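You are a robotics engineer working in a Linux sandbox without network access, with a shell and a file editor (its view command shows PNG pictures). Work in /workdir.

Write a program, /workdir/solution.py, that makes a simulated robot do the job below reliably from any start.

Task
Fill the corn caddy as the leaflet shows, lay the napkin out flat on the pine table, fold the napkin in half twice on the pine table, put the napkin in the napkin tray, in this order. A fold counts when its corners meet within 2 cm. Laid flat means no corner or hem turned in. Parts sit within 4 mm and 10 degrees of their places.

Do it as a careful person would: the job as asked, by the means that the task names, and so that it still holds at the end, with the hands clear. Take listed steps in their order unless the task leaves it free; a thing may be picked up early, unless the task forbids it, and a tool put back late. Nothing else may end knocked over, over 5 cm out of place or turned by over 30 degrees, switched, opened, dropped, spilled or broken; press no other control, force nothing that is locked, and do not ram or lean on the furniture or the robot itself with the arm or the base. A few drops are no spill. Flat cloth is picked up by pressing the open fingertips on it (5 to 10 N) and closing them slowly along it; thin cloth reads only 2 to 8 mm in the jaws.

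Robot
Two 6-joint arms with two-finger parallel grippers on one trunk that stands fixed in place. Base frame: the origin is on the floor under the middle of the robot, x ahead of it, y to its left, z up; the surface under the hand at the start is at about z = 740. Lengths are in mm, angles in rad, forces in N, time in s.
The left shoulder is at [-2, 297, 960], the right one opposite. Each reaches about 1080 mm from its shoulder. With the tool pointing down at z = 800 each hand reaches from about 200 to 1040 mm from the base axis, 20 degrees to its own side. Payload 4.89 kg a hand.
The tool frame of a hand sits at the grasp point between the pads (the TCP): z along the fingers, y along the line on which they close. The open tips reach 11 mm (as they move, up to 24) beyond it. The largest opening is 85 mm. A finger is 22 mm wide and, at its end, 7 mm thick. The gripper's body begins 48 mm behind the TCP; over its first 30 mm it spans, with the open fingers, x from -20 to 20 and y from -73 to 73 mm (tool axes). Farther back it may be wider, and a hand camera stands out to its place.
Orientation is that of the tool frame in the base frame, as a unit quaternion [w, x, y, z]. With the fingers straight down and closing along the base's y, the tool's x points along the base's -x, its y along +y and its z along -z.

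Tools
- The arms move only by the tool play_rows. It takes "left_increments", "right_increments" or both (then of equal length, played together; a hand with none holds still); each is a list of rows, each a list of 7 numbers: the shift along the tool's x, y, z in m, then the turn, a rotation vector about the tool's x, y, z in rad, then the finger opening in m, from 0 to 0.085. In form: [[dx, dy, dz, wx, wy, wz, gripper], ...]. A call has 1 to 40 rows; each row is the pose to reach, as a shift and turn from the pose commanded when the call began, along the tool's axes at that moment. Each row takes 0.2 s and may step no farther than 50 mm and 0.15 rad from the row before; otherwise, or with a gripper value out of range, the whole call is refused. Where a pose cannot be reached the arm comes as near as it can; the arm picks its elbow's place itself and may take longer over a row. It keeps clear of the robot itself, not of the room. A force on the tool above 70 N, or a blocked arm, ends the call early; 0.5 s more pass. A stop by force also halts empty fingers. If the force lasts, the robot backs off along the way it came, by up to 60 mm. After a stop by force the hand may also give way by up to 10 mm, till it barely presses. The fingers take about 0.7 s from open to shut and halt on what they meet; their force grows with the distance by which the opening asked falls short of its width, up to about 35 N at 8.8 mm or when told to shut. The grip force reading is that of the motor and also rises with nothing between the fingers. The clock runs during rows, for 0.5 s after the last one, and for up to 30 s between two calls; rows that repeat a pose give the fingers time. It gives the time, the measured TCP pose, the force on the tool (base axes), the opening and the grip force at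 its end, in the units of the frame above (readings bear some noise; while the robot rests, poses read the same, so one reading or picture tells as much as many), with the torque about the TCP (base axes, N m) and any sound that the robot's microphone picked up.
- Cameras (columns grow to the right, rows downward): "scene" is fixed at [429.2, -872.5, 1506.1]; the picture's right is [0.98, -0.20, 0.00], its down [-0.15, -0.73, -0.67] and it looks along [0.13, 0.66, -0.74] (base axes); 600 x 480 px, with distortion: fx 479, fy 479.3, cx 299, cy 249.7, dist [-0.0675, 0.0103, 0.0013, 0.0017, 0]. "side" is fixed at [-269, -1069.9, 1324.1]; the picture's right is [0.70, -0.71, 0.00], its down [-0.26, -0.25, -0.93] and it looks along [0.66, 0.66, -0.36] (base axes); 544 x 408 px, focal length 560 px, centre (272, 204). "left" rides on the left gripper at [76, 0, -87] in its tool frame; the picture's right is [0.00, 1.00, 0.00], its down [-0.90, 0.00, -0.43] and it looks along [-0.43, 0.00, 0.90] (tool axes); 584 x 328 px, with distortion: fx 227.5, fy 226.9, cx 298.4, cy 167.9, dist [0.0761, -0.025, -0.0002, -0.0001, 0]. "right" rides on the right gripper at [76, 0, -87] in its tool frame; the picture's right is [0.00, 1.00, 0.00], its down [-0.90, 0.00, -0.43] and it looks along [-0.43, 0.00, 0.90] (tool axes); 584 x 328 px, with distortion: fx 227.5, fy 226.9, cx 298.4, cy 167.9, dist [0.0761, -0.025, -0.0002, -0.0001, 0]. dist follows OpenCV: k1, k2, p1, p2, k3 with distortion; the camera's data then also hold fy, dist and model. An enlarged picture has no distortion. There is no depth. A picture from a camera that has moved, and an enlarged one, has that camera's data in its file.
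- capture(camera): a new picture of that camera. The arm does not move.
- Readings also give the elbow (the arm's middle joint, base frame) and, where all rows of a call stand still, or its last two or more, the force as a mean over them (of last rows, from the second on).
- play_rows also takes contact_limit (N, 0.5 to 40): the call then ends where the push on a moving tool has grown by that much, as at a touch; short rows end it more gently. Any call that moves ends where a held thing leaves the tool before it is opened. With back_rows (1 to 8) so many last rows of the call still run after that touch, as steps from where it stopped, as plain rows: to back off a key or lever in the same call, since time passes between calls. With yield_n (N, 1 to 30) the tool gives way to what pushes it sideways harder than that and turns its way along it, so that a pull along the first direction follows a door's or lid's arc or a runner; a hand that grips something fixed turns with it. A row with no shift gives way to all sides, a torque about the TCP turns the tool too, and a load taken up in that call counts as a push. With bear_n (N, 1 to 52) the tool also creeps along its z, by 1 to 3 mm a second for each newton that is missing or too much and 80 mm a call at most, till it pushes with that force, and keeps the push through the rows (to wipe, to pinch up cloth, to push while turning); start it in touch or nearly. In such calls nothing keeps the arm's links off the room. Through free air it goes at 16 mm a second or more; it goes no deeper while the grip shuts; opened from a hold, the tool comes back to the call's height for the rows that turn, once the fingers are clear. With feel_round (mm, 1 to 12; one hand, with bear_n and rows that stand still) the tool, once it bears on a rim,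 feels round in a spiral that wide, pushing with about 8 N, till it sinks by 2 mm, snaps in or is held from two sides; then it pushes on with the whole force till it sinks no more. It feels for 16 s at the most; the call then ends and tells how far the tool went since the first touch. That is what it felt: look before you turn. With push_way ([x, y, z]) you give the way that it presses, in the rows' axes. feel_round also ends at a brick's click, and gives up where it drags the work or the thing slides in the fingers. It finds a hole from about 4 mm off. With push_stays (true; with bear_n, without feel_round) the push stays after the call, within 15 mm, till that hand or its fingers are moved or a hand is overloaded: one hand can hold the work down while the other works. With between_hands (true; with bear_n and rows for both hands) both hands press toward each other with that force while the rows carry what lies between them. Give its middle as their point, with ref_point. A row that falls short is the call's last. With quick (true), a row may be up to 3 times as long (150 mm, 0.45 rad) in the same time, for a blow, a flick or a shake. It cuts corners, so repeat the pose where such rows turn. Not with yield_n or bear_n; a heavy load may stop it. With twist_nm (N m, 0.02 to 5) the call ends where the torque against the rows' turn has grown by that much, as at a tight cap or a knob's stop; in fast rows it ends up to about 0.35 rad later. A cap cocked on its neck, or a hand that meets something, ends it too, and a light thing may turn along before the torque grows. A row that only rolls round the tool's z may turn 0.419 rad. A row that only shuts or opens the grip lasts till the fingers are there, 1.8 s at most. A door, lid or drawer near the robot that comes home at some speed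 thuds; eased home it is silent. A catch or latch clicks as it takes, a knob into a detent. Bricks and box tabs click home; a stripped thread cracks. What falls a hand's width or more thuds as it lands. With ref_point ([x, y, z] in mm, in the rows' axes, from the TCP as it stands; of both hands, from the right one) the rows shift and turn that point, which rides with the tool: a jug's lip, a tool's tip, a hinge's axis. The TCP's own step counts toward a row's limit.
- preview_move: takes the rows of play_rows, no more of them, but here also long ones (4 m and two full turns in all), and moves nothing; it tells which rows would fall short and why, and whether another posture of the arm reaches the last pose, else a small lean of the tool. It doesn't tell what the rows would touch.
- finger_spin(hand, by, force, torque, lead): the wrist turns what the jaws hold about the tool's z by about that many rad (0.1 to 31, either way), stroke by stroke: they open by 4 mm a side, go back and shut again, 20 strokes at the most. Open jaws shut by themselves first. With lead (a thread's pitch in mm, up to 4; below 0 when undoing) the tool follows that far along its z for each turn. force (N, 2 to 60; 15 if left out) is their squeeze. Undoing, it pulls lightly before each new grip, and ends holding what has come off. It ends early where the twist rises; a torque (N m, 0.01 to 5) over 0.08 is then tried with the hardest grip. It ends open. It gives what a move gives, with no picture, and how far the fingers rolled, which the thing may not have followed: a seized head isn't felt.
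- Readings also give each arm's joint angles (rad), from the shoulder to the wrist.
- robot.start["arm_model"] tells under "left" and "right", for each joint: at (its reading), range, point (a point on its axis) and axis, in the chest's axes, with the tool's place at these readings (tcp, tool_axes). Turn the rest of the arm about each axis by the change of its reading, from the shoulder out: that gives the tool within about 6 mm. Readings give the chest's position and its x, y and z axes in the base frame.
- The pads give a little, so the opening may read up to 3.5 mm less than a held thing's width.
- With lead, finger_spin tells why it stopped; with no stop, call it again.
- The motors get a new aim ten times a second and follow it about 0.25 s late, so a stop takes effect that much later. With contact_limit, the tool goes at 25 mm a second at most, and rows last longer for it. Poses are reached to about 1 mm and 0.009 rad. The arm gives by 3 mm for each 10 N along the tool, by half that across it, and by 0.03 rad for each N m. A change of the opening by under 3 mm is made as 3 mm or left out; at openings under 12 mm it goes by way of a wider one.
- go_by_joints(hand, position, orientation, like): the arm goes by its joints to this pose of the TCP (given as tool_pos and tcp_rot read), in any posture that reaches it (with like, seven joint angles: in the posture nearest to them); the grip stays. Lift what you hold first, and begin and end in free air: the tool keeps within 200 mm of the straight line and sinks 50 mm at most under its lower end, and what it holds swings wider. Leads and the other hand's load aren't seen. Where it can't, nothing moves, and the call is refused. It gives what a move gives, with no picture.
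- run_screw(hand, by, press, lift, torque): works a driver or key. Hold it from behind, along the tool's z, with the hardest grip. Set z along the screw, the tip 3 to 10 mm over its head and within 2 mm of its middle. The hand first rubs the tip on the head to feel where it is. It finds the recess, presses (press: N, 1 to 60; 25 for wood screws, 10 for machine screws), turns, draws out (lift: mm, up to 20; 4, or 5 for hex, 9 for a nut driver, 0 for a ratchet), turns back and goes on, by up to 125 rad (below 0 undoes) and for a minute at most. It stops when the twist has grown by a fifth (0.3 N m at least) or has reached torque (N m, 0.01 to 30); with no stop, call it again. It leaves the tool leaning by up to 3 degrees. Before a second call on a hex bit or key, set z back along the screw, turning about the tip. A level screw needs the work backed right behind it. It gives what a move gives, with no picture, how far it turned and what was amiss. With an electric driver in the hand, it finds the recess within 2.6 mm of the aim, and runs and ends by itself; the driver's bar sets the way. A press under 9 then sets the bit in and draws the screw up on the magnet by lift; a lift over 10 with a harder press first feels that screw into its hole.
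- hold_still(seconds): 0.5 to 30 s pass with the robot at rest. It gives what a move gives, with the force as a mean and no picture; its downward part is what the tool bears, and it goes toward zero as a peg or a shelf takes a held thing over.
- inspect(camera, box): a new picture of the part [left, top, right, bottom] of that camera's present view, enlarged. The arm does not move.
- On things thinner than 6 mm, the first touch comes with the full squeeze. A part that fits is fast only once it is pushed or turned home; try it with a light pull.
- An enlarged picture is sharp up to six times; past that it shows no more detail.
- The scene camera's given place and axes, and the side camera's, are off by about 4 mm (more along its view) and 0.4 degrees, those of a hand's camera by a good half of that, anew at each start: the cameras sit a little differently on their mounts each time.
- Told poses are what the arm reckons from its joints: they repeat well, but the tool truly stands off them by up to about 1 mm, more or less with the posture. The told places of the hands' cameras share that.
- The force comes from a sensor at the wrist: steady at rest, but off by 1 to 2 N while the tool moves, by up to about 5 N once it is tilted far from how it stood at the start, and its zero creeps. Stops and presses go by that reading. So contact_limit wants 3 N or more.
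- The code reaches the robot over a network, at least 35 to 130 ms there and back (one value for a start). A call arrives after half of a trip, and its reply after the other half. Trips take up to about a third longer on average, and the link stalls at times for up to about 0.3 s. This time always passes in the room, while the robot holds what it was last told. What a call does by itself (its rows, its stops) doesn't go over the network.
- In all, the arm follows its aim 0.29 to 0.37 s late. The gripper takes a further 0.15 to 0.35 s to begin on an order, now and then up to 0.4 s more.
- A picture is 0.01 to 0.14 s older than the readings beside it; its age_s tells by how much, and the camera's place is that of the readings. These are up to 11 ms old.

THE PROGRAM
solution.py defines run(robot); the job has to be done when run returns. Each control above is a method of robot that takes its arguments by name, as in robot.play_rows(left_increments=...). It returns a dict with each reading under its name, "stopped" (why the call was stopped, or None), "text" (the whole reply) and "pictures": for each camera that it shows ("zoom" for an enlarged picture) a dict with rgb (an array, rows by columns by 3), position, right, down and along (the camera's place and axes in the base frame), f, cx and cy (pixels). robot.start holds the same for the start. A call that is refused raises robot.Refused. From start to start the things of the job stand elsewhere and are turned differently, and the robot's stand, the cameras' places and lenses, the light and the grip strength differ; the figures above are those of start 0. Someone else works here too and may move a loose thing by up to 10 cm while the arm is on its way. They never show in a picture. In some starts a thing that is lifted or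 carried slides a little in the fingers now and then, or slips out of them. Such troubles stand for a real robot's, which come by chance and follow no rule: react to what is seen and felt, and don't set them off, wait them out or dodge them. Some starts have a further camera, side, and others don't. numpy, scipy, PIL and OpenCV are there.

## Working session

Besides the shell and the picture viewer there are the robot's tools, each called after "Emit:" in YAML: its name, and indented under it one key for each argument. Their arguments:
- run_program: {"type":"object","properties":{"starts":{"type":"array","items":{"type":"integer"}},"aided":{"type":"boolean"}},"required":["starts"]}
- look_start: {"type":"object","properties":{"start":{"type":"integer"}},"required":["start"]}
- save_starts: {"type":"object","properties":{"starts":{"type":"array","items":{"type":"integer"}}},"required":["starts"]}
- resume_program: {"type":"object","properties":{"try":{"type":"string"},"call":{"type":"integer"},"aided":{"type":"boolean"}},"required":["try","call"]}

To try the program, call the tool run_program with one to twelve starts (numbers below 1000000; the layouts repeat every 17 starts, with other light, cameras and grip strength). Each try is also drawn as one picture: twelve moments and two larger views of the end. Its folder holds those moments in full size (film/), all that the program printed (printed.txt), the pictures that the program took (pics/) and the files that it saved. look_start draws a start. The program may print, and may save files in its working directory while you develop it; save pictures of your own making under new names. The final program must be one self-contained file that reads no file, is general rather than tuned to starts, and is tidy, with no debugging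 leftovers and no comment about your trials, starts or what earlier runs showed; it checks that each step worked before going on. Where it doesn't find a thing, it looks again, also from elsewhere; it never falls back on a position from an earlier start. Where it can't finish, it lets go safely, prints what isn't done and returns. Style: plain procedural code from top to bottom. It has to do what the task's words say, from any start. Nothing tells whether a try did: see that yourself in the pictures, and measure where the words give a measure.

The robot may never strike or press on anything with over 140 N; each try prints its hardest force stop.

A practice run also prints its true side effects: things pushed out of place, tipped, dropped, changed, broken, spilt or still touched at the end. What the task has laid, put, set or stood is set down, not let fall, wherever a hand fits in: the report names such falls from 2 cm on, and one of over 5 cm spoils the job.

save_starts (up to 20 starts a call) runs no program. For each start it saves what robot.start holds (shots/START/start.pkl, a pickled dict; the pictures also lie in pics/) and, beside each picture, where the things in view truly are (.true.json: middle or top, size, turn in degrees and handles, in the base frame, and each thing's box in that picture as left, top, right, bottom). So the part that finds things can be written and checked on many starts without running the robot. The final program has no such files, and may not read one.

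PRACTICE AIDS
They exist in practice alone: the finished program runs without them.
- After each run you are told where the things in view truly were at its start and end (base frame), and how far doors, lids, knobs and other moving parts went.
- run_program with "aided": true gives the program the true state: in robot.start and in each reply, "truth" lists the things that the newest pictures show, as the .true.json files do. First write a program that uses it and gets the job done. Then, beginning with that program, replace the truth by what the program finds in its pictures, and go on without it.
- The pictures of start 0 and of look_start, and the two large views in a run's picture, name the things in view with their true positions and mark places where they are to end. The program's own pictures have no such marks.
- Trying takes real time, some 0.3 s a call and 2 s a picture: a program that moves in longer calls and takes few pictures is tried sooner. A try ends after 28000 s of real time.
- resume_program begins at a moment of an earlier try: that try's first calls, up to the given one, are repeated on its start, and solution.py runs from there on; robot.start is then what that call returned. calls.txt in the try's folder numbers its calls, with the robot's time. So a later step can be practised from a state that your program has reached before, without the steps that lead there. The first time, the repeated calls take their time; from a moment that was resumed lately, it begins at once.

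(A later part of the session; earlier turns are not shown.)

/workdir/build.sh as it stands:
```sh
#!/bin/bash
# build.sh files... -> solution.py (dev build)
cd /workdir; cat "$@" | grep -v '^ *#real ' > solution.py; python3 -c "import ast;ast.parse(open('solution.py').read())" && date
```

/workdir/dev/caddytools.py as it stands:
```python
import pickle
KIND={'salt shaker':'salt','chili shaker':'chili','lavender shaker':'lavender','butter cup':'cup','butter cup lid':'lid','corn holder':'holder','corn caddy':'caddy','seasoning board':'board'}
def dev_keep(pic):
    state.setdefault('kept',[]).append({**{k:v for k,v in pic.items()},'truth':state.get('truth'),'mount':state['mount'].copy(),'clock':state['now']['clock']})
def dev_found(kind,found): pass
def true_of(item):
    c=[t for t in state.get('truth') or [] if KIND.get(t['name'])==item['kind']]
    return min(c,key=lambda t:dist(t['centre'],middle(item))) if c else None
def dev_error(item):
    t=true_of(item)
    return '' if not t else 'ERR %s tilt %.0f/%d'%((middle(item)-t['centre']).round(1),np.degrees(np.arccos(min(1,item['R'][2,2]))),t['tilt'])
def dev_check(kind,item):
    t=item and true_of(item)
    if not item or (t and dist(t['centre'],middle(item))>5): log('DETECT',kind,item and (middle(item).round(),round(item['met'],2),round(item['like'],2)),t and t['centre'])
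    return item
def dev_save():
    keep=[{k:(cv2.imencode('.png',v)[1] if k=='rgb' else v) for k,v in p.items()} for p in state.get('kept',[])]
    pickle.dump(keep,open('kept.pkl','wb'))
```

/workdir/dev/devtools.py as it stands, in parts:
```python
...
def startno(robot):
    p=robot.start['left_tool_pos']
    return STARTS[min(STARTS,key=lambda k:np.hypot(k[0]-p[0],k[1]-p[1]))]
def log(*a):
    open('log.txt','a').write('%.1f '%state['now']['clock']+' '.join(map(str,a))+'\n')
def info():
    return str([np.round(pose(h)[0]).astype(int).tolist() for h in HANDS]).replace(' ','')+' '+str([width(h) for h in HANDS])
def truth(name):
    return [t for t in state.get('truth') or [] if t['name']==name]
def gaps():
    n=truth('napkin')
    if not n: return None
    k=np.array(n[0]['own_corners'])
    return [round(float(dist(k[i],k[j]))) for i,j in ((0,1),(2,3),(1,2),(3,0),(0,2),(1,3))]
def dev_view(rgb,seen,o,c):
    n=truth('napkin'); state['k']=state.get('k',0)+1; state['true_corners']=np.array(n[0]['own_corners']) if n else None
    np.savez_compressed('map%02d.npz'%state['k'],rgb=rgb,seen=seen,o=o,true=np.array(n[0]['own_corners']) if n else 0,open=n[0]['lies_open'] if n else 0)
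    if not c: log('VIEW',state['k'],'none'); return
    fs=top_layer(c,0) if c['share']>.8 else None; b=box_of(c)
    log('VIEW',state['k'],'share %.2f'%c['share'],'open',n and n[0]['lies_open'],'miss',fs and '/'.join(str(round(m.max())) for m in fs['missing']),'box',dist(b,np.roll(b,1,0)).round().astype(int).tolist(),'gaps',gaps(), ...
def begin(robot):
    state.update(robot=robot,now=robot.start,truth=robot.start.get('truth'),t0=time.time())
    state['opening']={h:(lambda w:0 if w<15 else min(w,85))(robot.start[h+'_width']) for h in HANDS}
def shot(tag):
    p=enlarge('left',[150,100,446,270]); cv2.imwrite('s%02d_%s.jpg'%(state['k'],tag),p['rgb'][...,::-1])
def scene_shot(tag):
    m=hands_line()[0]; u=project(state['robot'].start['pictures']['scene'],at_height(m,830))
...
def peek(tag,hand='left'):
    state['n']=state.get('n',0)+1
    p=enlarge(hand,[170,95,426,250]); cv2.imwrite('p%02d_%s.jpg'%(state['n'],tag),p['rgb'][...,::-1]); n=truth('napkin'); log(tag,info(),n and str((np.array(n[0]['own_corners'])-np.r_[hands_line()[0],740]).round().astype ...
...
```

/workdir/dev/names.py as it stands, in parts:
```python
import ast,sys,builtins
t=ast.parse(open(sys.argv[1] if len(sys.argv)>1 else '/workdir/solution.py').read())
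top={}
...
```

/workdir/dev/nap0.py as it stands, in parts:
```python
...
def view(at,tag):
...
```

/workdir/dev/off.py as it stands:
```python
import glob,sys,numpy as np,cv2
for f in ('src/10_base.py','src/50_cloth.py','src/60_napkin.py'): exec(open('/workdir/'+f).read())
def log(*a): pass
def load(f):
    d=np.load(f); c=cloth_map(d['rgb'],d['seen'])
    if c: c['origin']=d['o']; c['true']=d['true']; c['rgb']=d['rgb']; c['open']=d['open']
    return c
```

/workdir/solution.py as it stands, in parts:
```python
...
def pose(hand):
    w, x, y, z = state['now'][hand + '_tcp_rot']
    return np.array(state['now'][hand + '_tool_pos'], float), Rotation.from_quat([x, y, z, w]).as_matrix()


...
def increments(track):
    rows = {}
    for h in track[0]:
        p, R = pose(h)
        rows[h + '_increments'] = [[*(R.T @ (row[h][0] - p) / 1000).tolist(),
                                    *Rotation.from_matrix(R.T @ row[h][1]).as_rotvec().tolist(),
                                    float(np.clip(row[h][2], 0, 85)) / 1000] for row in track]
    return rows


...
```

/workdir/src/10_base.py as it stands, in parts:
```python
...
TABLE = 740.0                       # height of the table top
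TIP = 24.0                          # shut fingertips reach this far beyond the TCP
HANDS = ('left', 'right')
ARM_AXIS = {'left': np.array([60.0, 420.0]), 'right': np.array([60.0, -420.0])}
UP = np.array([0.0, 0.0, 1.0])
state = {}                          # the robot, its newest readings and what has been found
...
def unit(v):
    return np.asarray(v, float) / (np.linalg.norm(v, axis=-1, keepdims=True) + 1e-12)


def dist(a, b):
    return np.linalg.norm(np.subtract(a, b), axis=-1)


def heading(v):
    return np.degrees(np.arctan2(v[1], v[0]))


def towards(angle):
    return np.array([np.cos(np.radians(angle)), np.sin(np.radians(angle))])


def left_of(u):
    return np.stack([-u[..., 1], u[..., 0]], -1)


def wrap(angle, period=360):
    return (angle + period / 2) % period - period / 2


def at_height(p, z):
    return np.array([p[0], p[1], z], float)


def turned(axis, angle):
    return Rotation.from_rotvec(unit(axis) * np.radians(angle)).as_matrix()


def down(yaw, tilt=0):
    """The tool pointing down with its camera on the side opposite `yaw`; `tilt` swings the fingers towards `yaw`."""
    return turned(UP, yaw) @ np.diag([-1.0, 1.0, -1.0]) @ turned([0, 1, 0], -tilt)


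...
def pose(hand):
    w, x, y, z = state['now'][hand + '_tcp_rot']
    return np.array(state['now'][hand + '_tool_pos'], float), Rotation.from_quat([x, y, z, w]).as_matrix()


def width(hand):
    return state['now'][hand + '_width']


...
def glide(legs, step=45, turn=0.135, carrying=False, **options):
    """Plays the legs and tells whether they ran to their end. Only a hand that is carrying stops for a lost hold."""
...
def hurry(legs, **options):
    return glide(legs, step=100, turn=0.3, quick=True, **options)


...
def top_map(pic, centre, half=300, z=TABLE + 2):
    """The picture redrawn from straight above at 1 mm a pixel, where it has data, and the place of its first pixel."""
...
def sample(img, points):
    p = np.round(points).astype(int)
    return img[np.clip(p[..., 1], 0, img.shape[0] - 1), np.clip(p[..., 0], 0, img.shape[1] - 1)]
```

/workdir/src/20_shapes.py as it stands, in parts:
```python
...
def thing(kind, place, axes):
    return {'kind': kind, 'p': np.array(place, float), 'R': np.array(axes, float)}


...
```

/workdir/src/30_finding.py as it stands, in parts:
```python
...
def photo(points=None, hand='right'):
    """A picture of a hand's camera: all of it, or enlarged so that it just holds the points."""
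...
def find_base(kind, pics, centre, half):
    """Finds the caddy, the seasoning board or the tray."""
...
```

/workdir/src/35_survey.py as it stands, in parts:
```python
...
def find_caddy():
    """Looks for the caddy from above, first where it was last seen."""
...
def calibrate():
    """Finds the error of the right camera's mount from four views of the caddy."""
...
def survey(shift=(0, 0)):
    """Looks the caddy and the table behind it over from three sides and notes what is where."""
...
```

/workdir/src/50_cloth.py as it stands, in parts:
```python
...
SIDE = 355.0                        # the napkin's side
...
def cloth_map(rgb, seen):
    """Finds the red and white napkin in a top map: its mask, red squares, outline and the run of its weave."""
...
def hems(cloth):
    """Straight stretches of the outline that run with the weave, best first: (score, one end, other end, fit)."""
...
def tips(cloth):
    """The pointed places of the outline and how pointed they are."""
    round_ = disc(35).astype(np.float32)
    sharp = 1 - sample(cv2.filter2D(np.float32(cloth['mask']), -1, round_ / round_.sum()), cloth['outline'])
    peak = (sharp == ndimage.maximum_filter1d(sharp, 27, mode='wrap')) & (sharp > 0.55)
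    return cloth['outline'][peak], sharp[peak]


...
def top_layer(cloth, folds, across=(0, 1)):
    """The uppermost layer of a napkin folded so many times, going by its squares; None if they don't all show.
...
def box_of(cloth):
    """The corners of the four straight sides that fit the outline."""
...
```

View /workdir/v/m.png

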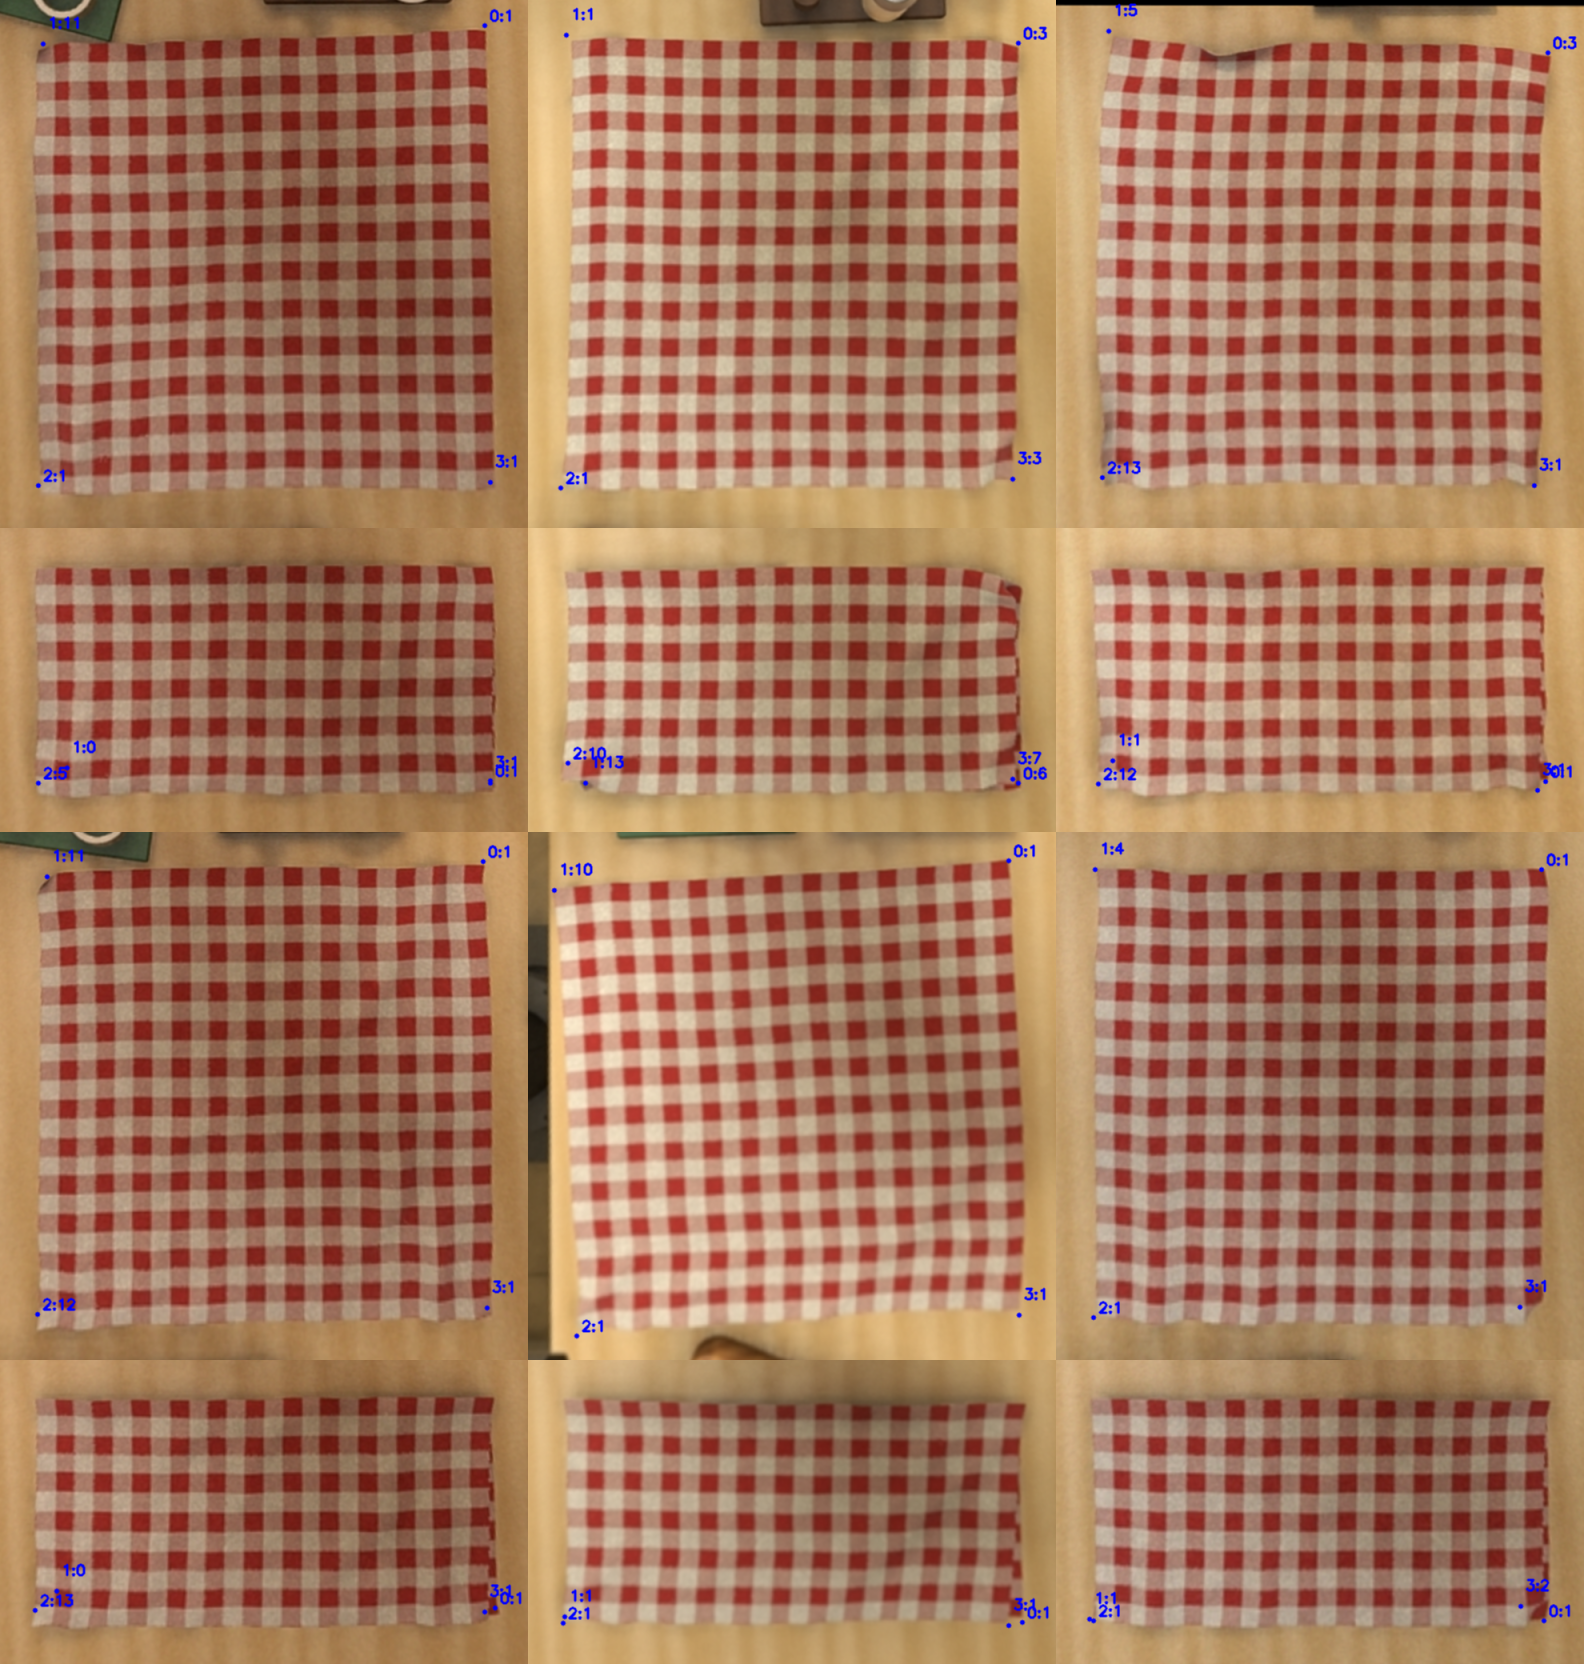

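```bash
cd /workdir; cp src/60_napkin.py dev/nap_v2.py; cat > src/60_napkin.py <<'E'


# ---------------------------------------------------------------- looking for the tray and the napkin

def look_down(hand, at, back):
    """Holds a hand's camera high over the table, `back` from `at` towards its own side, with the other hand out of the way."""
    side = 1 if hand == 'left' else -1
    spot = min(at[0], state['edge'] + 340), at[1] + side * (back - 76)
    hurry([{HANDS[hand == 'left']: (at_height(state['lane'] - (30, side * 300), 1000), down(side * 70), 85),
            hand: (at_height(spot, 1153), down(-side * 90), 85)}, {hand: ()}])


def square_round(centre, half, z=TABLE):
    return at_height(centre, z) + half * np.array([(1, 1, 0), (-1, 1, 0), (-1, -1, 0), (1, -1, 0)])


def footprint(base):
    return SHAPES[base['kind']]['pieces'][0]['half'] * (1, 1, 0)


def find_tray():
    """Looks for the tray, first where it was last seen, and lays out the lane: the clear strip between it and the caddy."""
    last = [state['tray']['p'][:2]] if 'tray' in state else []
    for spot in last + [state['lane'] + shift for shift in ((-50, 300), (-50, 100), (-50, 520), (100, 300))]:
        look_down('left', spot, 100)
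        tray = find_base('tray', [photo(None, 'left')], spot, 330)
        if tray:
            look_down('left', tray['p'], 60)
            tray = find_base('tray', [photo(square_round(tray['p'], 165), 'left')], tray['p'], 120)
        if tray:
            state['tray'] = thing('tray', at_height(tray['p'], TABLE), turned(UP, wrap(heading(tray['R'][:, 0]), 90)))
            low = max(base['p'][1] + np.abs(base['R'][1]) @ footprint(base) for base in (state['caddy'], *state['board']))
            state['lane'][1] = (low + tray['p'][1] - np.abs(tray['R'][1]) @ footprint(tray)) / 2
            dev_tray(tray, low)  #dev
            return True
    return False


def beside(base, points):
    """How far the points lie outside the outline of the caddy, the board or the tray."""
    return (np.abs((points - base['p'][:2]) @ base['R'][:2, :2]) - footprint(base)[:2]).max(-1)


def room_at(points):
    """How much bare table there is round each of the points."""
    bases = state['caddy'], state['tray'], *state['board']
    return np.min([points[..., 0] - state['edge']] + [beside(base, points) for base in bases], 0)


def look_at_napkin(at, back=128, z=TABLE + 2):
    """Maps the napkin from above, with its uppermost layer taken to be at height `z`."""
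    hand = HANDS[int(at[1] < state['lane'][1] + 150)]
    look_down(hand, at, back)
    rgb, seen, origin = top_map(photo(square_round(at, 100 + back), hand), at, 300, z)
    cloth = cloth_map(rgb, seen)
    if cloth:
        cloth['origin'] = origin
    dev_view(rgb, seen, origin, cloth)  #dev
    return cloth


def find_napkin():
    """Looks for the napkin in the lane and then beside it, and once more if it was not all in view."""
    for shift in ((0, 0), (-40, 320), (0, -320), (110, 0), (0, 600)):
        cloth = look_at_napkin(state['lane'] + shift)
        if cloth and cloth['cut']:
            cloth = look_at_napkin(cloth['middle'] + cloth['origin']) or cloth
        if cloth:
            return cloth
    return None


# ---------------------------------------------------------------- holding the napkin

ON_TABLE = TABLE + TIP + 5          # TCP height with the fingertips just above the cloth


def abreast(centre, facing, span, z, opening=None, rows=1, tilt=0):
    """A leg with the fingertips of both hands on a line through `centre` that lies across `facing`."""
    across = towards(facing + 90)
    leg = {'rows': rows}
    for hand, side in zip(HANDS, (1, -1)):
        R = turned([*across, 0], -tilt) @ down(facing - side * 90)
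        leg[hand] = (at_height(centre + side * across * span / 2, z - TIP) - TIP * R[:, 2], R, opening)
    return leg


def line_of(left, right):
    return (left + right) / 2, wrap(heading(left - right) - 90), dist(left, right)


def hands_line():
    return line_of(*[(p + TIP * R[:, 2])[:2] for p, R in map(pose, HANDS)])


def hands_for(p, q):
    """The two points as (left, right) for two hands at once, or None where the arms or the fingers have no room for that."""
    options = []
    for left, right in ((p, q), (q, p)):
        facing = line_of(left, right)[1]
        reach = max(dist(left, ARM_AXIS['left']), dist(right, ARM_AXIS['right']))
        wrists = left + 100 * unit((60, 290) - left), right + 100 * unit((60, -290) - right)
        room = min(dist(a, b) for a in (left, wrists[0]) for b in (right, wrists[1]))
        if -93 <= facing <= 112 and reach < 885 and room > 128 and room_at(np.array([p, q])).min() > 13:
            options.append((abs(facing) + reach / 10, left, right))
    return min(options, key=lambda option: option[0])[1:] if options else None


def holding(hand):
    return 0.6 < width(hand) < 20


def closing(opening):
    """The openings, row by row, by which the fingers shut slowly."""
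    return [*np.linspace(opening, 13, int((opening - 13) / 3.3) + 1), 0, 0, 0]


def press_shut(hands, force, resting=()):
    """Presses the open fingertips on the cloth and draws them slowly together; `resting` hands only press."""
    legs = [{**{h: () for h in resting}, **{h: (pose(h)[0] + pose(h)[1][:, 0] * 0.4 * (-1) ** k, None, gap) for h in hands}}
            for k, gap in enumerate(closing(max(state['opening'][h] for h in hands)))]
    if not glide(legs, bear_n=force):
        glide([{h: (pose(h)[0] + UP, None, 0) for h in hands}])


def come_down(left, right, opening, clear=0, tilt=0):
    """Brings the fingertips to just above two points of the cloth, and tells whether they got there."""
    centre, facing, span = line_of(left, right)
    goal = abreast(centre, facing, span, ON_TABLE + clear, rows=2, tilt=tilt)
    hurry([abreast(centre, facing, max(span, 240), 900, opening), abreast(centre, facing, span, 840, tilt=tilt), goal])
    if not all(dist(pose(h)[0], goal[h][0]) < 7 for h in HANDS): log('SHORT', info())  #dev
    return all(dist(pose(h)[0], goal[h][0]) < 7 for h in HANDS)


def rise():
    hurry([{h: (at_height(pose(h)[0], max(pose(h)[0][2], 865)),) for h in HANDS}])


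def pinch(left, right, opening, force, shifts):
    """Pinches the cloth up at two points; a hand that gets nothing tries again, wider and shifted."""
    if not come_down(left, right, opening):
        return False
    aims = dict(zip(HANDS, (left, right)))
    press_shut(HANDS, force)
    log('pinch', opening, force, info())  #dev
    for k in (1, 2, 3):
        again = {h: aims[h] + k * shift for h, shift in zip(HANDS, shifts) if width(h) < 1.1}
        if again:
            glide([{h: (at_height(p, ON_TABLE + 12),) for h, p in again.items()},
                   {**{h: (None, None, opening + 5 * k) for h in again}, 'rows': 3},
                   {**{h: (at_height(p, ON_TABLE),) for h, p in again.items()}, 'rows': 2}])
            press_shut(list(again), force + 4)
            log('retry', info())  #dev
    return all(holding(h) for h in HANDS)


def carry(legs, **options):
    return glide(legs, carrying=True, **options) and all(holding(h) for h in HANDS)


def open_and_rise(opening):
    glide([{**{h: (None, None, opening) for h in HANDS}, 'rows': 3}, {h: () for h in HANDS}])
    rise()


def lay_down_held():
    """Lays whatever the hands still hold of the napkin down in the lane, and lets go."""
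    log('LOST', info())  #dev
    holders, lane = [h for h in HANDS if holding(h)], state['lane']
    lifted = any(pose(h)[0][2] > 850 for h in holders)
    if lifted and len(holders) == 1:
        hand = holders[0]
        side = 1 if hand == 'left' else -1
        hurry([{HANDS[hand == 'left']: (at_height(lane - (30, side * 330), 1080), down(side * 70), 85),
                hand: (at_height(lane - (130, 0), 1200), down(-side * 90))}])
        glide([{hand: (at_height(lane + (190, 0), 790),)}, {hand: (at_height(lane + (200, 0), ON_TABLE + 2),)}])
    elif lifted:
        span = hands_line()[2]
        glide([abreast(lane - (90, 0), 0, span, 1100), abreast(lane + (150, 0), 0, span, ON_TABLE + 4)])
    elif holders:
        glide([{h: (at_height(pose(h)[0], ON_TABLE + 2),) for h in holders}], contact_limit=6)
    open_and_rise(50)


def pull(points, ends, tilt=0):
    """Presses the shut fingertips on two points of the uppermost layer and slides them to `ends`."""
    pair = hands_for(*points)
    if pair and come_down(*pair, 0, 3, tilt):
        left, right = ends if dist(pair[0], points[0]) < 1 else ends[::-1]
        glide([{**{h: () for h in HANDS}, 'rows': 3}, abreast(*line_of(left, right), ON_TABLE + 3, rows=6, tilt=tilt)], bear_n=5)
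    rise()


# ---------------------------------------------------------------- laying the napkin flat

FLAP = 46                           # pinches stay this far from a hem, so that they crease no corner


def footing(cloth, point, along, opening):
    """The place near `point` where both open fingertips stand on the cloth, clear of everything else."""
    near = point + np.dstack(np.meshgrid(np.arange(-50, 51, 1.5), np.arange(-50, 51, 1.5))).reshape(-1, 2)
    half = opening / 2
    feet = near[:, None] + [a * along + b * left_of(along) for a in (-8, 0, 8) for b in (-half - 5, -half, 0, half, half + 5)]
    cover = sample(cloth['mask'], feet).mean(1) - (room_at(feet + cloth['origin']).min(1) < 9)
    return near[np.argmax(cover * 120 - dist(near, point))] + cloth['origin']


def choose_hem(cloth, way):
    """The hands' points at the best hem, its inward direction and whether it is a whole side.

    The hem that trailed when the napkin was last drawn along `way` is preferred: the other one may be turned under.
    """
    best = None
    for score, a, b, straight in hems(cloth) if cloth['share'] > 0.33 else []:
        along = unit(b - a)
        inward = left_of(along)
        score *= 1 + 0.12 * way * inward[0] + 0.06 * np.random.rand()
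        if score > (best[0] if best else 120):
            points = hands_for(footing(cloth, a + 14 * along + FLAP * inward, along, 40),
                               footing(cloth, b - 14 * along + FLAP * inward, along, 40))
            if points:
                best = score, points, inward, dist(a, b) > 305 and straight > 0.9
    return best and best[1:]


def choose_tips(cloth):
    """The hands' points near two tips of a heap that have all the rest on one side, and the way to that rest."""
    points, sharp = tips(cloth)
    best = None
    for i in range(len(points)):
        for j in range(i):
            along = unit(points[i] - points[j])
            inward = left_of(along) * np.sign((cloth['middle'] - points[i]) @ left_of(along))
            score = sharp[i] + sharp[j] + ((cloth['outline'] - points[i]) @ inward).min() / 200 + 0.05 * np.random.rand()
            if dist(points[i], points[j]) > 140 and (best is None or score > best[0]):
                pair = hands_for(*[footing(cloth, p + 36 * unit(cloth['middle'] - p), along, 44) for p in points[[i, j]]])
                if pair:
                    best = score, pair, inward, False
    return best and best[1:]


def fetch(cloth):
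    """Takes the napkin by one hand, from the table or out of the tray, and drapes it along the lane."""
    depth = cv2.distanceTransform(cloth['mask'], cv2.DIST_L2, 5)
    spots = np.argwhere(depth > min(30, depth.max() - 1))[:, ::-1]
    places = spots + cloth['origin']
    room = np.clip(np.maximum(room_at(places), -beside(state['tray'], places) - 6), 0, 45)
    place = places[np.argmax(8 * room + dist(spots, cloth['middle']) + (spots @ np.random.randn(2)) / 8)]
    hand = min(HANDS, key=lambda h: dist(place, ARM_AXIS[h]))
    side = 1 if hand == 'left' else -1
    log('FETCH', hand, place.round())  #dev
    hurry([{HANDS[hand == 'left']: (at_height(state['lane'] - (30, side * 400), 1050), down(side * 70)),
            hand: (at_height(place, 950), down(-side * 90), 52)}, {hand: (at_height(place, 805),)}])
    glide([{hand: (at_height(place, ON_TABLE - 4),)}], contact_limit=4)
    press_shut([hand], 10)
    glide([{hand: (at_height(place, 1120),)}], carrying=True)
    lay_down_held()


def spread(points, inward, whole_side, heap):
    """Lifts the napkin by two points and drapes it along the lane. Gives the way it was drawn along x, or 0."""
    along = unit(points[0] - points[1])
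    way = -1 if inward @ towards(line_of(*points)[1]) > 0 else 1
    if not pinch(*points, 44 if heap else 40, 9, (3 * inward - 4 * along, 3 * inward + 4 * along)):
        lay_down_held()
        return 0
    centre, facing, span = hands_line()
    lane, ahead = state['lane'], np.array([way, 0.0])
    top, start = (1095, lane - 190 * ahead) if whole_side else (1185, lane - (45, 0) - 155 * ahead)
    over = centre + 90 * inward
    over[0] = np.clip(over[0], lane[0] - 200, lane[0] + 140)
    held = carry([abreast(centre + 20 * inward, facing, span - 5, 830, rows=2), abreast(over, 0.7 * facing, span - 6, 1060),
                  abreast(start, 0, max(span - 7, 150), top)], step=70, turn=0.22, quick=True)
    if held and not whole_side:
        glide([abreast(start, 0, SIDE - 5, top)], contact_limit=3)
        span = hands_line()[2] - 6
    legs = [abreast(start, 0, span - 4, min(top, 1150) - 25, rows=2)]
    if whole_side and way < 0:
        end = np.array([state['edge'] - 8, lane[1]])
        legs += [abreast(end + (50, 0), 0, span - 3, 810, tilt=-15), abreast(end, 0, span - 2, ON_TABLE + 9, rows=2, tilt=-20)]
    else:
        end = lane + (140 if heap else 165) * ahead
        legs += [abreast(end - 40 * ahead, 0, span - 3, 818), abreast(end, 0, span - 2, 806, rows=2),
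                 abreast(end - 18 * ahead, 0, span - 2, ON_TABLE + 2, rows=3)]
    if not (held and carry(legs)):
        lay_down_held()
        return 0
    open_and_rise(44)
    return way


def end_of(box, way, inset, depth):
    """The two points, left first, that lie `inset` along and `depth` behind the side of the box that faces `way` along x."""
    right, left = sorted(box[np.argsort(-way * box[:, 0])[:2]], key=lambda p: p[1])
    along = unit(left - right)
    inward = way * left_of(along)
    points = []
    for corner, side in ((left, -1), (right, 1)):
        line = corner + depth * inward + side * np.arange(inset, inset + 90, 3)[:, None] * along
        points.append(line[np.argmax(room_at(line) > 15)])
    return points, inward


def drag(box, way, length):
    """Drags the napkin by its end that faces `way` along x, and straightens it in the lane."""
    points = end_of(box, way, 36, 36)[0]
    centre, facing, span = line_of(*points)
    end = np.array([np.clip(centre[0] + way * length, state['edge'] + 45, state['edge'] + 425),
                    centre[1] + np.clip(state['lane'][1] - box[:, 1].mean(), -30, 30)])
    half = towards(facing / 3 + 90) * (span + 8) / 2
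    pull(points, (end + half, end - half), -20 if way < 0 else 0)


def smooth_end(box, way):
    """Holds one end of the napkin taut under one finger of each hand, and strokes its corners out with the other."""
    points, inward = end_of(box, way, 11, 56)
    if hands_for(*points) and come_down(*points, 14, 3, -3 * way):
        apart = {h: pose(h)[0] + at_height(4 * unit(p - np.mean(points, 0)), 0) for h, p in zip(HANDS, points)}
        glide([{**{h: () for h in HANDS}, 'rows': 2}] +
              [{h: (p - at_height(inward, 0) * (gap - 14) / 2, None, gap) for h, p in apart.items()}
               for gap in (14, 22, 30, 38, 46, 53, 53, 53, 62)], bear_n=5)
    rise()


def flaws(sheet):
    """How far the worst hem, and the worst corner, of the uppermost layer falls short."""
    short = np.clip(-sheet['excess'], 0, None)
    return short[:, 2:-2].max(), (short[:, 0] - np.hypot(short[:, 2], np.roll(short[:, -3], 1))).max()


def lay_flat():
    """Spreads the napkin until it is seen to lie flat, square in the lane. Gives its sheet, or None."""
    way, done = 0, set()
    for attempt in range(36):
        cloth = find_napkin()
        if cloth is None:
            return None
        if dev_late(): return None  #dev
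        sheet, box = top_layer(cloth, 0), box_of(cloth) + cloth['origin']
        size, near = np.ptp(box, axis=0), box[:, 0].min() - state['edge']
        square = cloth['share'] > max(0.86 * cv2.contourArea(np.float32(box)) / SIDE ** 2, 0.64) and size[1] > 315
        hem, corner = flaws(sheet) if sheet else (SIDE, SIDE)
        if way and square and 'dragged' not in done:
            log('DRAG', -way)  #dev
            drag(box, -way, 115 if near < 10 else np.clip(385 - size[0], 50, 120))
            done.add('dragged')
        elif hem < 17 and 'smoothed' not in done:
            log('SMOOTH')  #dev
            smooth_end(box, 1)
            smooth_end(box, -1)
            done.add('smoothed')
        elif hem < 10 and corner < 6.5 and cloth['share'] > 0.93 and hands_for(*midline(sheet)):
            return sheet
        else:
            choice = choose_hem(cloth, way)
            heap, choice = not choice, choice or choose_tips(cloth)
            log('PASS', choice and (choice[1].round(1), bool(choice[2]), heap))  #dev
            if choice and not (way == 0 and 'lifted' in done and attempt % 3 == 2):
                way = spread(*choice, heap)
            else:
                fetch(cloth)
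            done = {'lifted'}
    return None


# ---------------------------------------------------------------- folding the napkin and putting it away

def midline(sheet):
    """The two points, near one first, at which the flat napkin is pinched for its first fold."""
    near, far = sheet['rim'][[1, 3], 12]
    insets = 15 - np.minimum(sheet['excess'][[1, 3], 12], 0)
    return near + insets[0] * unit(far - near), far - insets[1] * unit(far - near)


def let_slide_out(ahead, tilt, opening=22):
    """Opens the leaning hands off the finger that lies under the fold, and draws that finger out forwards."""
    lean = np.radians(tilt)
    places = {h: pose(h)[0] + np.r_[-np.cos(lean) * ahead, np.sin(lean)] * opening / 2 for h in HANDS}
    glide([{**{h: (places[h], None, opening) for h in HANDS}, 'rows': 3}, {h: () for h in HANDS},
           {**{h: (places[h] + np.r_[ahead * 0.6 * tilt, 4],) for h in HANDS}, 'rows': 3},
           {h: (places[h] + np.r_[ahead * 0.6 * tilt, 95],) for h in HANDS}])


def fold_over(facing, ahead, end, run, taut, bite, lean):
    """With the fold line `bite` deep in the fingers: lifts the napkin clear and draws it down along `ahead` to `end`."""
    centre, was, span = hands_line()
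    hang = ON_TABLE + SIDE / 2 - bite
    start, tilt = end - run * ahead, -lean * np.sign(ahead @ towards(facing))
    held = carry([abreast(centre, was, span - 1, 800, rows=2), abreast(centre, was, span - 1, 860, rows=2),
                  abreast(centre, was, taut, hang + 18, rows=2),
                  abreast(start, facing, taut, hang + 18, rows=4), abreast(start, facing, taut, hang + 10, rows=2)])
    peek('hang')  #dev
    if held and carry([abreast(start + 0.3 * run * ahead, facing, taut, hang - 32, rows=3, tilt=0.4 * tilt),
                       abreast(end - 0.3 * run * ahead, facing, taut, 795, tilt=0.85 * tilt),
                       abreast(end - 30 * ahead, facing, taut, 778, rows=2, tilt=tilt),
                       abreast(end, facing, taut, ON_TABLE + 5, rows=2, tilt=tilt)]):
        let_slide_out(ahead, lean)
    else:
        lay_down_held()


def misfit(half):
    """For each free corner of the halved napkin, far one first: the shift that would lay it on the corner beneath."""
    rim, excess = half['rim'], half['excess']
    along = unit(rim[2, -1] - rim[2, 0])
    shifts = []
    for out, skew, end, hem, fold in ((along, rim[0, 0] - rim[2, -1], excess[3, 21], excess[0, 2], excess[2, 22]),
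                                      (-along, rim[0, -1] - rim[2, 0], excess[1, 3], excess[0, 22], excess[2, 2])):
        shifts.append(out * (end if end > 3 else min(3 - skew @ out, 0)) + left_of(along) * (hem if hem > 3 else -2 * max(fold, 0)))
    return np.array(shifts)


def first_fold(sheet):
    """Folds the flat napkin over the midline that runs away from the robot. Gives the upper half if the corners meet."""
    points = hands_for(*midline(sheet))
    along = unit(points[0] - points[1])
    if not pinch(*points, 42, 12, (-4 * along, 4 * along)):
        return lay_down_held()
    _, facing, span = hands_line()
    fold_over(90 * np.sign(facing), towards(-90), state['lane'] + (-15, -50), 220, span + SIDE - 33 - dist(*points), 17, 30)
    for attempt in range(3):
        cloth = look_at_napkin(state['lane'] + (0, 20), 110, TABLE + 4)
        half = cloth and top_layer(cloth, 1)
        if not half or half['beyond'] > 25:
            return None
        shifts = misfit(half)
        log('misfit', shifts.round().ravel())  #dev
        if dist(shifts, 0).max() < 6.5 or attempt == 2:
            break
        corners = half['rim'][0, [0, -1]]
        points = corners + 34 * unit(half['rim'][2, [-1, 0]] - corners) + 24 * unit(corners[::-1] - corners)
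        pull(points, points + shifts + 1.5 * unit(shifts))
    return half if dist(shifts, 0).max() < 13 and flaws(half)[1] < 8 else None


def corner_gap(quarter, way):
    """How far apart the four corners of the folded napkin are, going by how the lower layers stand out round the top one."""
    excess = quarter['excess'] if way < 0 else quarter['excess'][[0, 3, 2, 1], ::-1]
    lengthwise = max(excess[3, 19:22].max(), 0) + 2 * max(excess[1, 3:6].mean() + 1, 0)
    crosswise = max(excess[0, 3:6].max(), 0) + max(excess[2, 19:22].max() + 1, 0)
    log('gap', np.round([excess[3, 19:22].max(), excess[1, 3:6].mean(), excess[0, 3:6].max(), excess[2, 19:22].max(), quarter['beyond'], np.hypot(lengthwise, crosswise)]))  #dev
    return np.hypot(lengthwise, crosswise)


def second_fold(half, way):
    """Folds the halved napkin over its short midline, drawing it down along `way`. Gives its outline if the corners meet.

    The right hand pinches at the folded edge. The left one shuts on the open edge while the right one
    drags the napkin along, so that the table doesn't hold the lower layer back.
    """
    left, right = half['rim'][[0, 2], 12]
    along, opening = unit(right - left), state['bite']
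    if not come_down(left + 18 * along, right - 11 * along, opening):
        return lay_down_held()
    press_shut(['right'], 10, ['left'])
    log('F', info())  #dev
    p, q, openings = pose('left')[0], pose('right')[0], [opening] + closing(opening)
    glide([{h: () for h in HANDS}] +
          [{'left': (p + at_height(6 * k * along, 0), None, gap), 'right': (q + at_height((6 * k + 3) * along, 0),)}
           for k, gap in enumerate(openings, 1)] + [{h: () for h in HANDS}], bear_n=14)
    peek('slid')  #dev
    fold_over(0, np.array([way, 0.0]), state['lane'] + (150 * way - 20, 10), 320, hands_line()[2] - 1, 22, state['lean'])
    cloth = look_at_napkin(state['lane'] + (80 * way - 20, 10), 50, TABLE + 7)
    quarter = cloth and top_layer(cloth, 2)
    return box_of(cloth) + cloth['origin'] if quarter and corner_gap(quarter, way) < state['most'] else None


def into_tray(box, way):
    """Takes the folded napkin by its last fold and draws it in over the tray's rim, which keeps its free edges straight.

    One finger of each hand holds the napkin down while the other, on the table, shoves the fold up against it.
    Tells whether it then lies folded in the tray.
    """
    points, inward = end_of(box, way, 16, 12)
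    if not (find_tray() and come_down(*points, 36, 4, -6 * way)):
        return lay_down_held()
    glide([{h: (pose(h)[0] + at_height(inward * (36 - max(gap, 6)) / 2, 0), None, gap) for h in HANDS}
           for gap in [36] + closing(36)], bear_n=8)
    peek('shoved')  #dev
    centre, was, span = hands_line()
    tray, facing = state['tray']['p'][:2], heading(state['tray']['R'][:, 0])
    ahead = way * towards(facing)

    def over_tray(forward, z, lean, rows):
        return abreast(tray + forward * ahead, facing, span - 2, z, None, rows, -way * lean)
    held = carry([abreast(centre + 10 * inward, was, span - 2, 800, rows=2), abreast(centre + 70 * inward, was, span - 2, 975),
                  over_tray(-160, 975, 30, 1), over_tray(-160, 926, 30, 3)])
    peek('thang')  #dev
    if not (held and carry([over_tray(-105, 918, 30, 2), over_tray(-50, 880, 30, 2), over_tray(0, 830, 25, 2),
                            over_tray(45, 795, 20, 2), over_tray(66, ON_TABLE + 11, 15, 2)])):
        return lay_down_held()
    peek('in')  #dev
    let_slide_out(ahead, 15, 30)
    cloth = look_at_napkin(tray, 50, TABLE + 13)
    quarter = cloth and top_layer(cloth, 2, towards(facing + 90))
    return bool(quarter and corner_gap(quarter, way) < state['most'] and beside(state['tray'], cloth['outline'] + cloth['origin']).max() < 0)


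def put_napkin_away():
    """Lays the napkin flat, folds it twice and puts it in the tray, starting over when a step fails. Gives what is not done."""
    state['lane'] = np.array([state['edge'] + 234, state['caddy']['p'][1] + 320])
    if not find_tray():
        return 'the tray was not found, and the napkin was left alone'
    way = 1 if dist(state['tray']['p'][:2], ARM_AXIS['left']) < 385 else -1
    for attempt in range(6):
        sheet = lay_flat()
        if sheet is None:
            return 'the napkin is not laid flat, folded or put in its tray'
        log('FOLD1')  #dev
        half = first_fold(sheet)
        if half: log('FOLD2')  #dev
        box = second_fold(half, way) if half else None
        if box is not None: log('TRAY')  #dev
        if box is not None and into_tray(box, way):
            return None
    return 'the napkin is not neatly folded in its tray'
E
python3 - <<'E'
s=open('/workdir/dev/devtools.py').read()
a=s.index("def dev_view("); b=s.index("def begin(")
s=s[:a]+'''def layers():
    n=truth('napkin')
    if not n: return ''
    k=np.array(n[0]['own_corners']); g=gaps()
    if max(g)<70: return 'Q%d '%max(g)+str((k-np.r_[k[:,:2].mean(0),740]).round().astype(int).tolist()).replace(' ','')
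    for pairs in (((0,1),(2,3)),((1,2),(3,0))):
        if max(dist(k[i],k[j]) for i,j in pairs)<70:
            return 'H '+str([(k[i]-k[j]).round().astype(int).tolist() for i,j in sorted(pairs,key=lambda p:-k[p[0],0])]).replace(' ','')
    return 'z '+str([int(p[2]-740) for p in k]).replace(' ','') if n[0]['lies_open']>.88 else ''
def dev_view(rgb,seen,o,c):
    n=truth('napkin'); state['k']=state.get('k',0)+1; state['true_corners']=np.array(n[0]['own_corners']) if n else None
    np.savez_compressed('map%02d.npz'%state['k'],rgb=rgb,seen=seen,o=o,true=np.array(n[0]['own_corners']) if n else 0,open=n[0]['lies_open'] if n else 0)
    if not c: log('VIEW',state['k'],'none'); return
    fs=top_layer(c,0) if c['share']>.8 else None
    log('VIEW %d=%.2f'%(state['k'],c['share']),'(%.2f)'%n[0]['lies_open'] if n and c['share']>.88 else '','f%d/%d'%flaws(fs) if fs else '',layers(),'real',round(time.time()-state['t0']))
def dev_tray(t,low):
    q=[x for x in truth('napkin tray') if 'top' in x]
    log('tray',t['p'][:2].round(),'met %.2f'%t['met'],q and (t['p'][:2]-q[0]['top'][:2]).round(1),'lane',state['lane'].round(),'width',round(2*(state['lane'][1]-low)))
def dev_late():
    return time.time()-state['t0']>state.get('limit',1e9)
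'''+s[b:]
s=s.replace("""    state['opening']={h:(lambda w:0 if w<15 else min(w,85))(robot.start[h+'_width']) for h in HANDS}
""","""    state['opening']={h:(lambda w:0 if w<15 else min(w,85))(robot.start[h+'_width']) for h in HANDS}
    if all(h in robot.start['pictures'] for h in HANDS): state['lenses']={h:(robot.start['pictures'][h],pose(h)) for h in HANDS}
    state['mount']={h:np.zeros(6) for h in HANDS}
""")
open('/workdir/dev/devtools.py','w').write(s)
E
cat > dev/n1.py <<'E'
def dev_keep(pic): pass
def run(robot):
    begin(robot); no=startno(robot)
    i=[0,2,3,6,7,8,10,11,12,13,14,16].index(no)
    state.update(seated=list(range(7)),loose=[],board=[],failed=[],limit=1750,bite=[48,50,52][i%3],lean=45,most=30)
    hurry([{'left':([380,560,1080],down(-20),85)}])
    any(find_caddy() and calibrate() for k in range(3)); survey()
    log('RESULT',put_napkin_away())
E
cat > dev/sum.sh <<'E'
#!/bin/bash
for d in $(ls -d runs/$1_start* | sort -t t -k3 -n); do echo -n "${d##*_start}: "; grep -E "VIEW|DRAG|SMOOTH|FOLD|TRAY|LOST|PASS|SHORT|FETCH|misfit|gap|RESULT|stopped" $d/log.txt | grep -v "force on the tool changed" | sed -E 's/^[0-9.]+ //; s/VIEW //; s/ +real [0-9]+//; s/stopped play_rows stopped in row [0-9]+//; s/the held thing.*/slip/; s/PASS.*True, False.*/PW/; s/PASS.*True.$/PH/; s/PASS.*/P/; s/LOST.*/LOST/; s/FETCH.*/FETCH/; s/\.( |\])/\1/g; s/ +/ /g; s/\[ /[/' | cut -c1-75 | tr '\n' '|'; tail -1 $d/log.txt | cut -d' ' -f1 | tr '\n' ' '; grep -o 'real [0-9]*' $d/log.txt | tail -1; done
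E
./build.sh src/*.py dev/devtools.py dev/caddytools.py dev/n1.py; python3 dev/names.py
```

```text
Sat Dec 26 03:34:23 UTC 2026
twice dev_keep
unused ['optimize', 'on_plane', 'fill_caddy', 'json', 'shot', 'scene_shot', 'corner_shots', 'resumed', 'tray_view', 'counter', 'dev_save']
```

```bash
cd /workdir; python3 - <<'E'
s=open('src/60_napkin.py').read()
s=s.replace("come_down(*points, 14, 3, -3 * way)","come_down(*points, 14, 3, 3 * way)").replace("span + SIDE - 33 -","span + SIDE - 32 -")
s=s.replace("""            if choice and not (way == 0 and 'lifted' in done and attempt % 3 == 2):
                way = spread(*choice, heap)
            else:
                fetch(cloth)
            done = {'lifted'}
""","""            way, done = spread(*choice, heap) if choice and misses < 2 else 0, set()
            if not choice or misses >= 2:
                fetch(cloth)
            misses = 0 if way else (misses + 1) % 3
""").replace("    way, done = 0, set()\n","    way, misses, done = 0, 0, set()\n")
open('src/60_napkin.py','w').write(s)
E
./build.sh src/*.py dev/devtools.py dev/caddytools.py dev/n1.py
cat > dev/fake.py <<'E'
# dry run: a fake robot that follows rows exactly, with saved maps fed as views
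import sys,pickle,numpy as np
exec(open('/workdir/solution.py').read())
import os; os.makedirs('/tmp/fake',exist_ok=True); os.chdir('/tmp/fake'); open('log.txt','w')
class Robot:
    Refused=RuntimeError
    def __init__(s):
        s.start=pickle.load(open('/workdir/shots/8/start.pkl','rb')); s.now={k:v for k,v in s.start.items() if k!='pictures'}
    def play_rows(s,**a):
        n=dict(s.now)
        for h in HANDS:
            rows=a.get(h+'_increments')
            if rows:
                assert 1<=len(rows)<=40; r=np.array(rows); lim=3 if a.get('quick') else 1
                d=np.diff(np.vstack([np.zeros(7),r]),axis=0); assert np.isfinite(r).all() and dist(d[:,:3],0).max()<=.05*lim,d
                p,R=pose(h); n[h+'_tool_pos']=p+R@r[-1,:3]*1000; q=Rotation.from_matrix(R@Rotation.from_rotvec(r[-1,3:6]).as_matrix()).as_quat(); n[h+'_tcp_rot']=[q[3],*q[:3]]; n[h+'_width']=max(r[-1,6]*1000,2.5)
                n['clock']=s.now['clock']+.2*len(rows)+.5
        n['stopped']=None; s.now=n; return n
rb=Robot(); begin(rb); peek=lambda *a: log(a[0],info())
exec(open('/workdir/dev/off.py').read().split('def log')[1].split('\n',1)[1])
maps=[load('/workdir/runs/026_start%s.npz'%n) for n in sys.argv[1].split()]
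def look_at_napkin(at,back=128,z=0):
    look_down(HANDS[int(at[1] < state['lane'][1] + 150)],at,back); c=maps.pop(0); log('view',c['share']); return c
def find_tray(): state['lane'][1]=-80; return True
state.update(edge=349,caddy=thing('caddy',(450,-400,740),turned(UP,90)),board=[],tray=thing('tray',(535,238,740),turned(UP,23)),bite=50,lean=45,most=30)
try: print(put_napkin_away())
finally: print(open('log.txt').read())
E
python3 dev/fake.py "8/map01 8/map02 8/map03 8/map04 8/map04 8/map05 14/map05 7/map09 10/map07 14/map07 14/map07" 2>&1 | tail -50
```

```text
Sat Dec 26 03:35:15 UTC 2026
1.9 view 0.22413013291013686
1.9 PASS (array([-1. , -0.1]), False, True)
6.7 pinch 44 9 [[609,49,769],[618,-85,769]] [2.5, 2.5]
17.5 view 0.517563975401706
17.5 PASS (array([ 0.4, -0.9]), True, False)
22.5 pinch 40 9 [[717,21,769],[470,-120,769]] [2.5, 2.5]
32.0 view 0.7583971434239238
32.0 DRAG 1
38.2 view 0.9707994445546518
38.2 SMOOTH
49.9 view 0.9707994445546518
49.9 FOLD1
55.1 pinch 42 12 [[381,-89,769],[702,-104,769]] [2.5, 2.5]
58.2 hang [[407,90,940],[729,90,940]] [2.5, 2.5]
65.3 view 0.482436024598294
65.3 misfit [12.  0. -0.  0.]
72.5 view 0.49471930172584805
72.5 misfit [ 7.  0. -0.  0.]
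74.1 view 0.4860543542947828
74.1 misfit [0. 0. 0. 0.]
74.1 FOLD2
79.3 F [[618,41,769],[617,-104,769]] [np.float64(50.0), 2.5]
83.4 slid [[618,-55,769],[617,-203,769]] [2.5, 2.5]
86.3 hang [[733,4,934],[733,-144,934]] [2.5, 2.5]
93.0 view 0.24332473715532632
93.0 gap [ 17. -12.   1.   3.  17.  18.]
93.0 TRAY
97.6 shoved [[320,-25,773],[321,-159,773]] [2.5, 2.5]
102.5 thang [[645,357,923],[697,235,923]] [2.5, 2.5]
105.0 in [[443,270,779],[494,149,779]] [2.5, 2.5]
109.4 view 0.24657805990874826
110.7 view 0.24657805990874826
110.7 PASS None
110.7 FETCH left [412. 421.]
118.7 LOST [[412,421,1120],[553,-480,1050]] [2.5, np.float64(85.0)]

Traceback (most recent call last):
  File "/workdir/dev/fake.py", line 26, in <module>
    try: print(put_napkin_away())
               ~~~~~~~~~~~~~~~^^
  File "<string>", line 1842, in put_napkin_away
  File "<string>", line 1672, in lay_flat
  File "<string>", line 1402, in find_napkin
  File "/workdir/dev/fake.py", line 23, in look_at_napkin
    look_down(HANDS[int(at[1] < state['lane'][1] + 150)],at,back); c=maps.pop(0); log('view',c['share']); return c
                                                                     ~~~~~~~~^^^
IndexError: pop from empty list
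```

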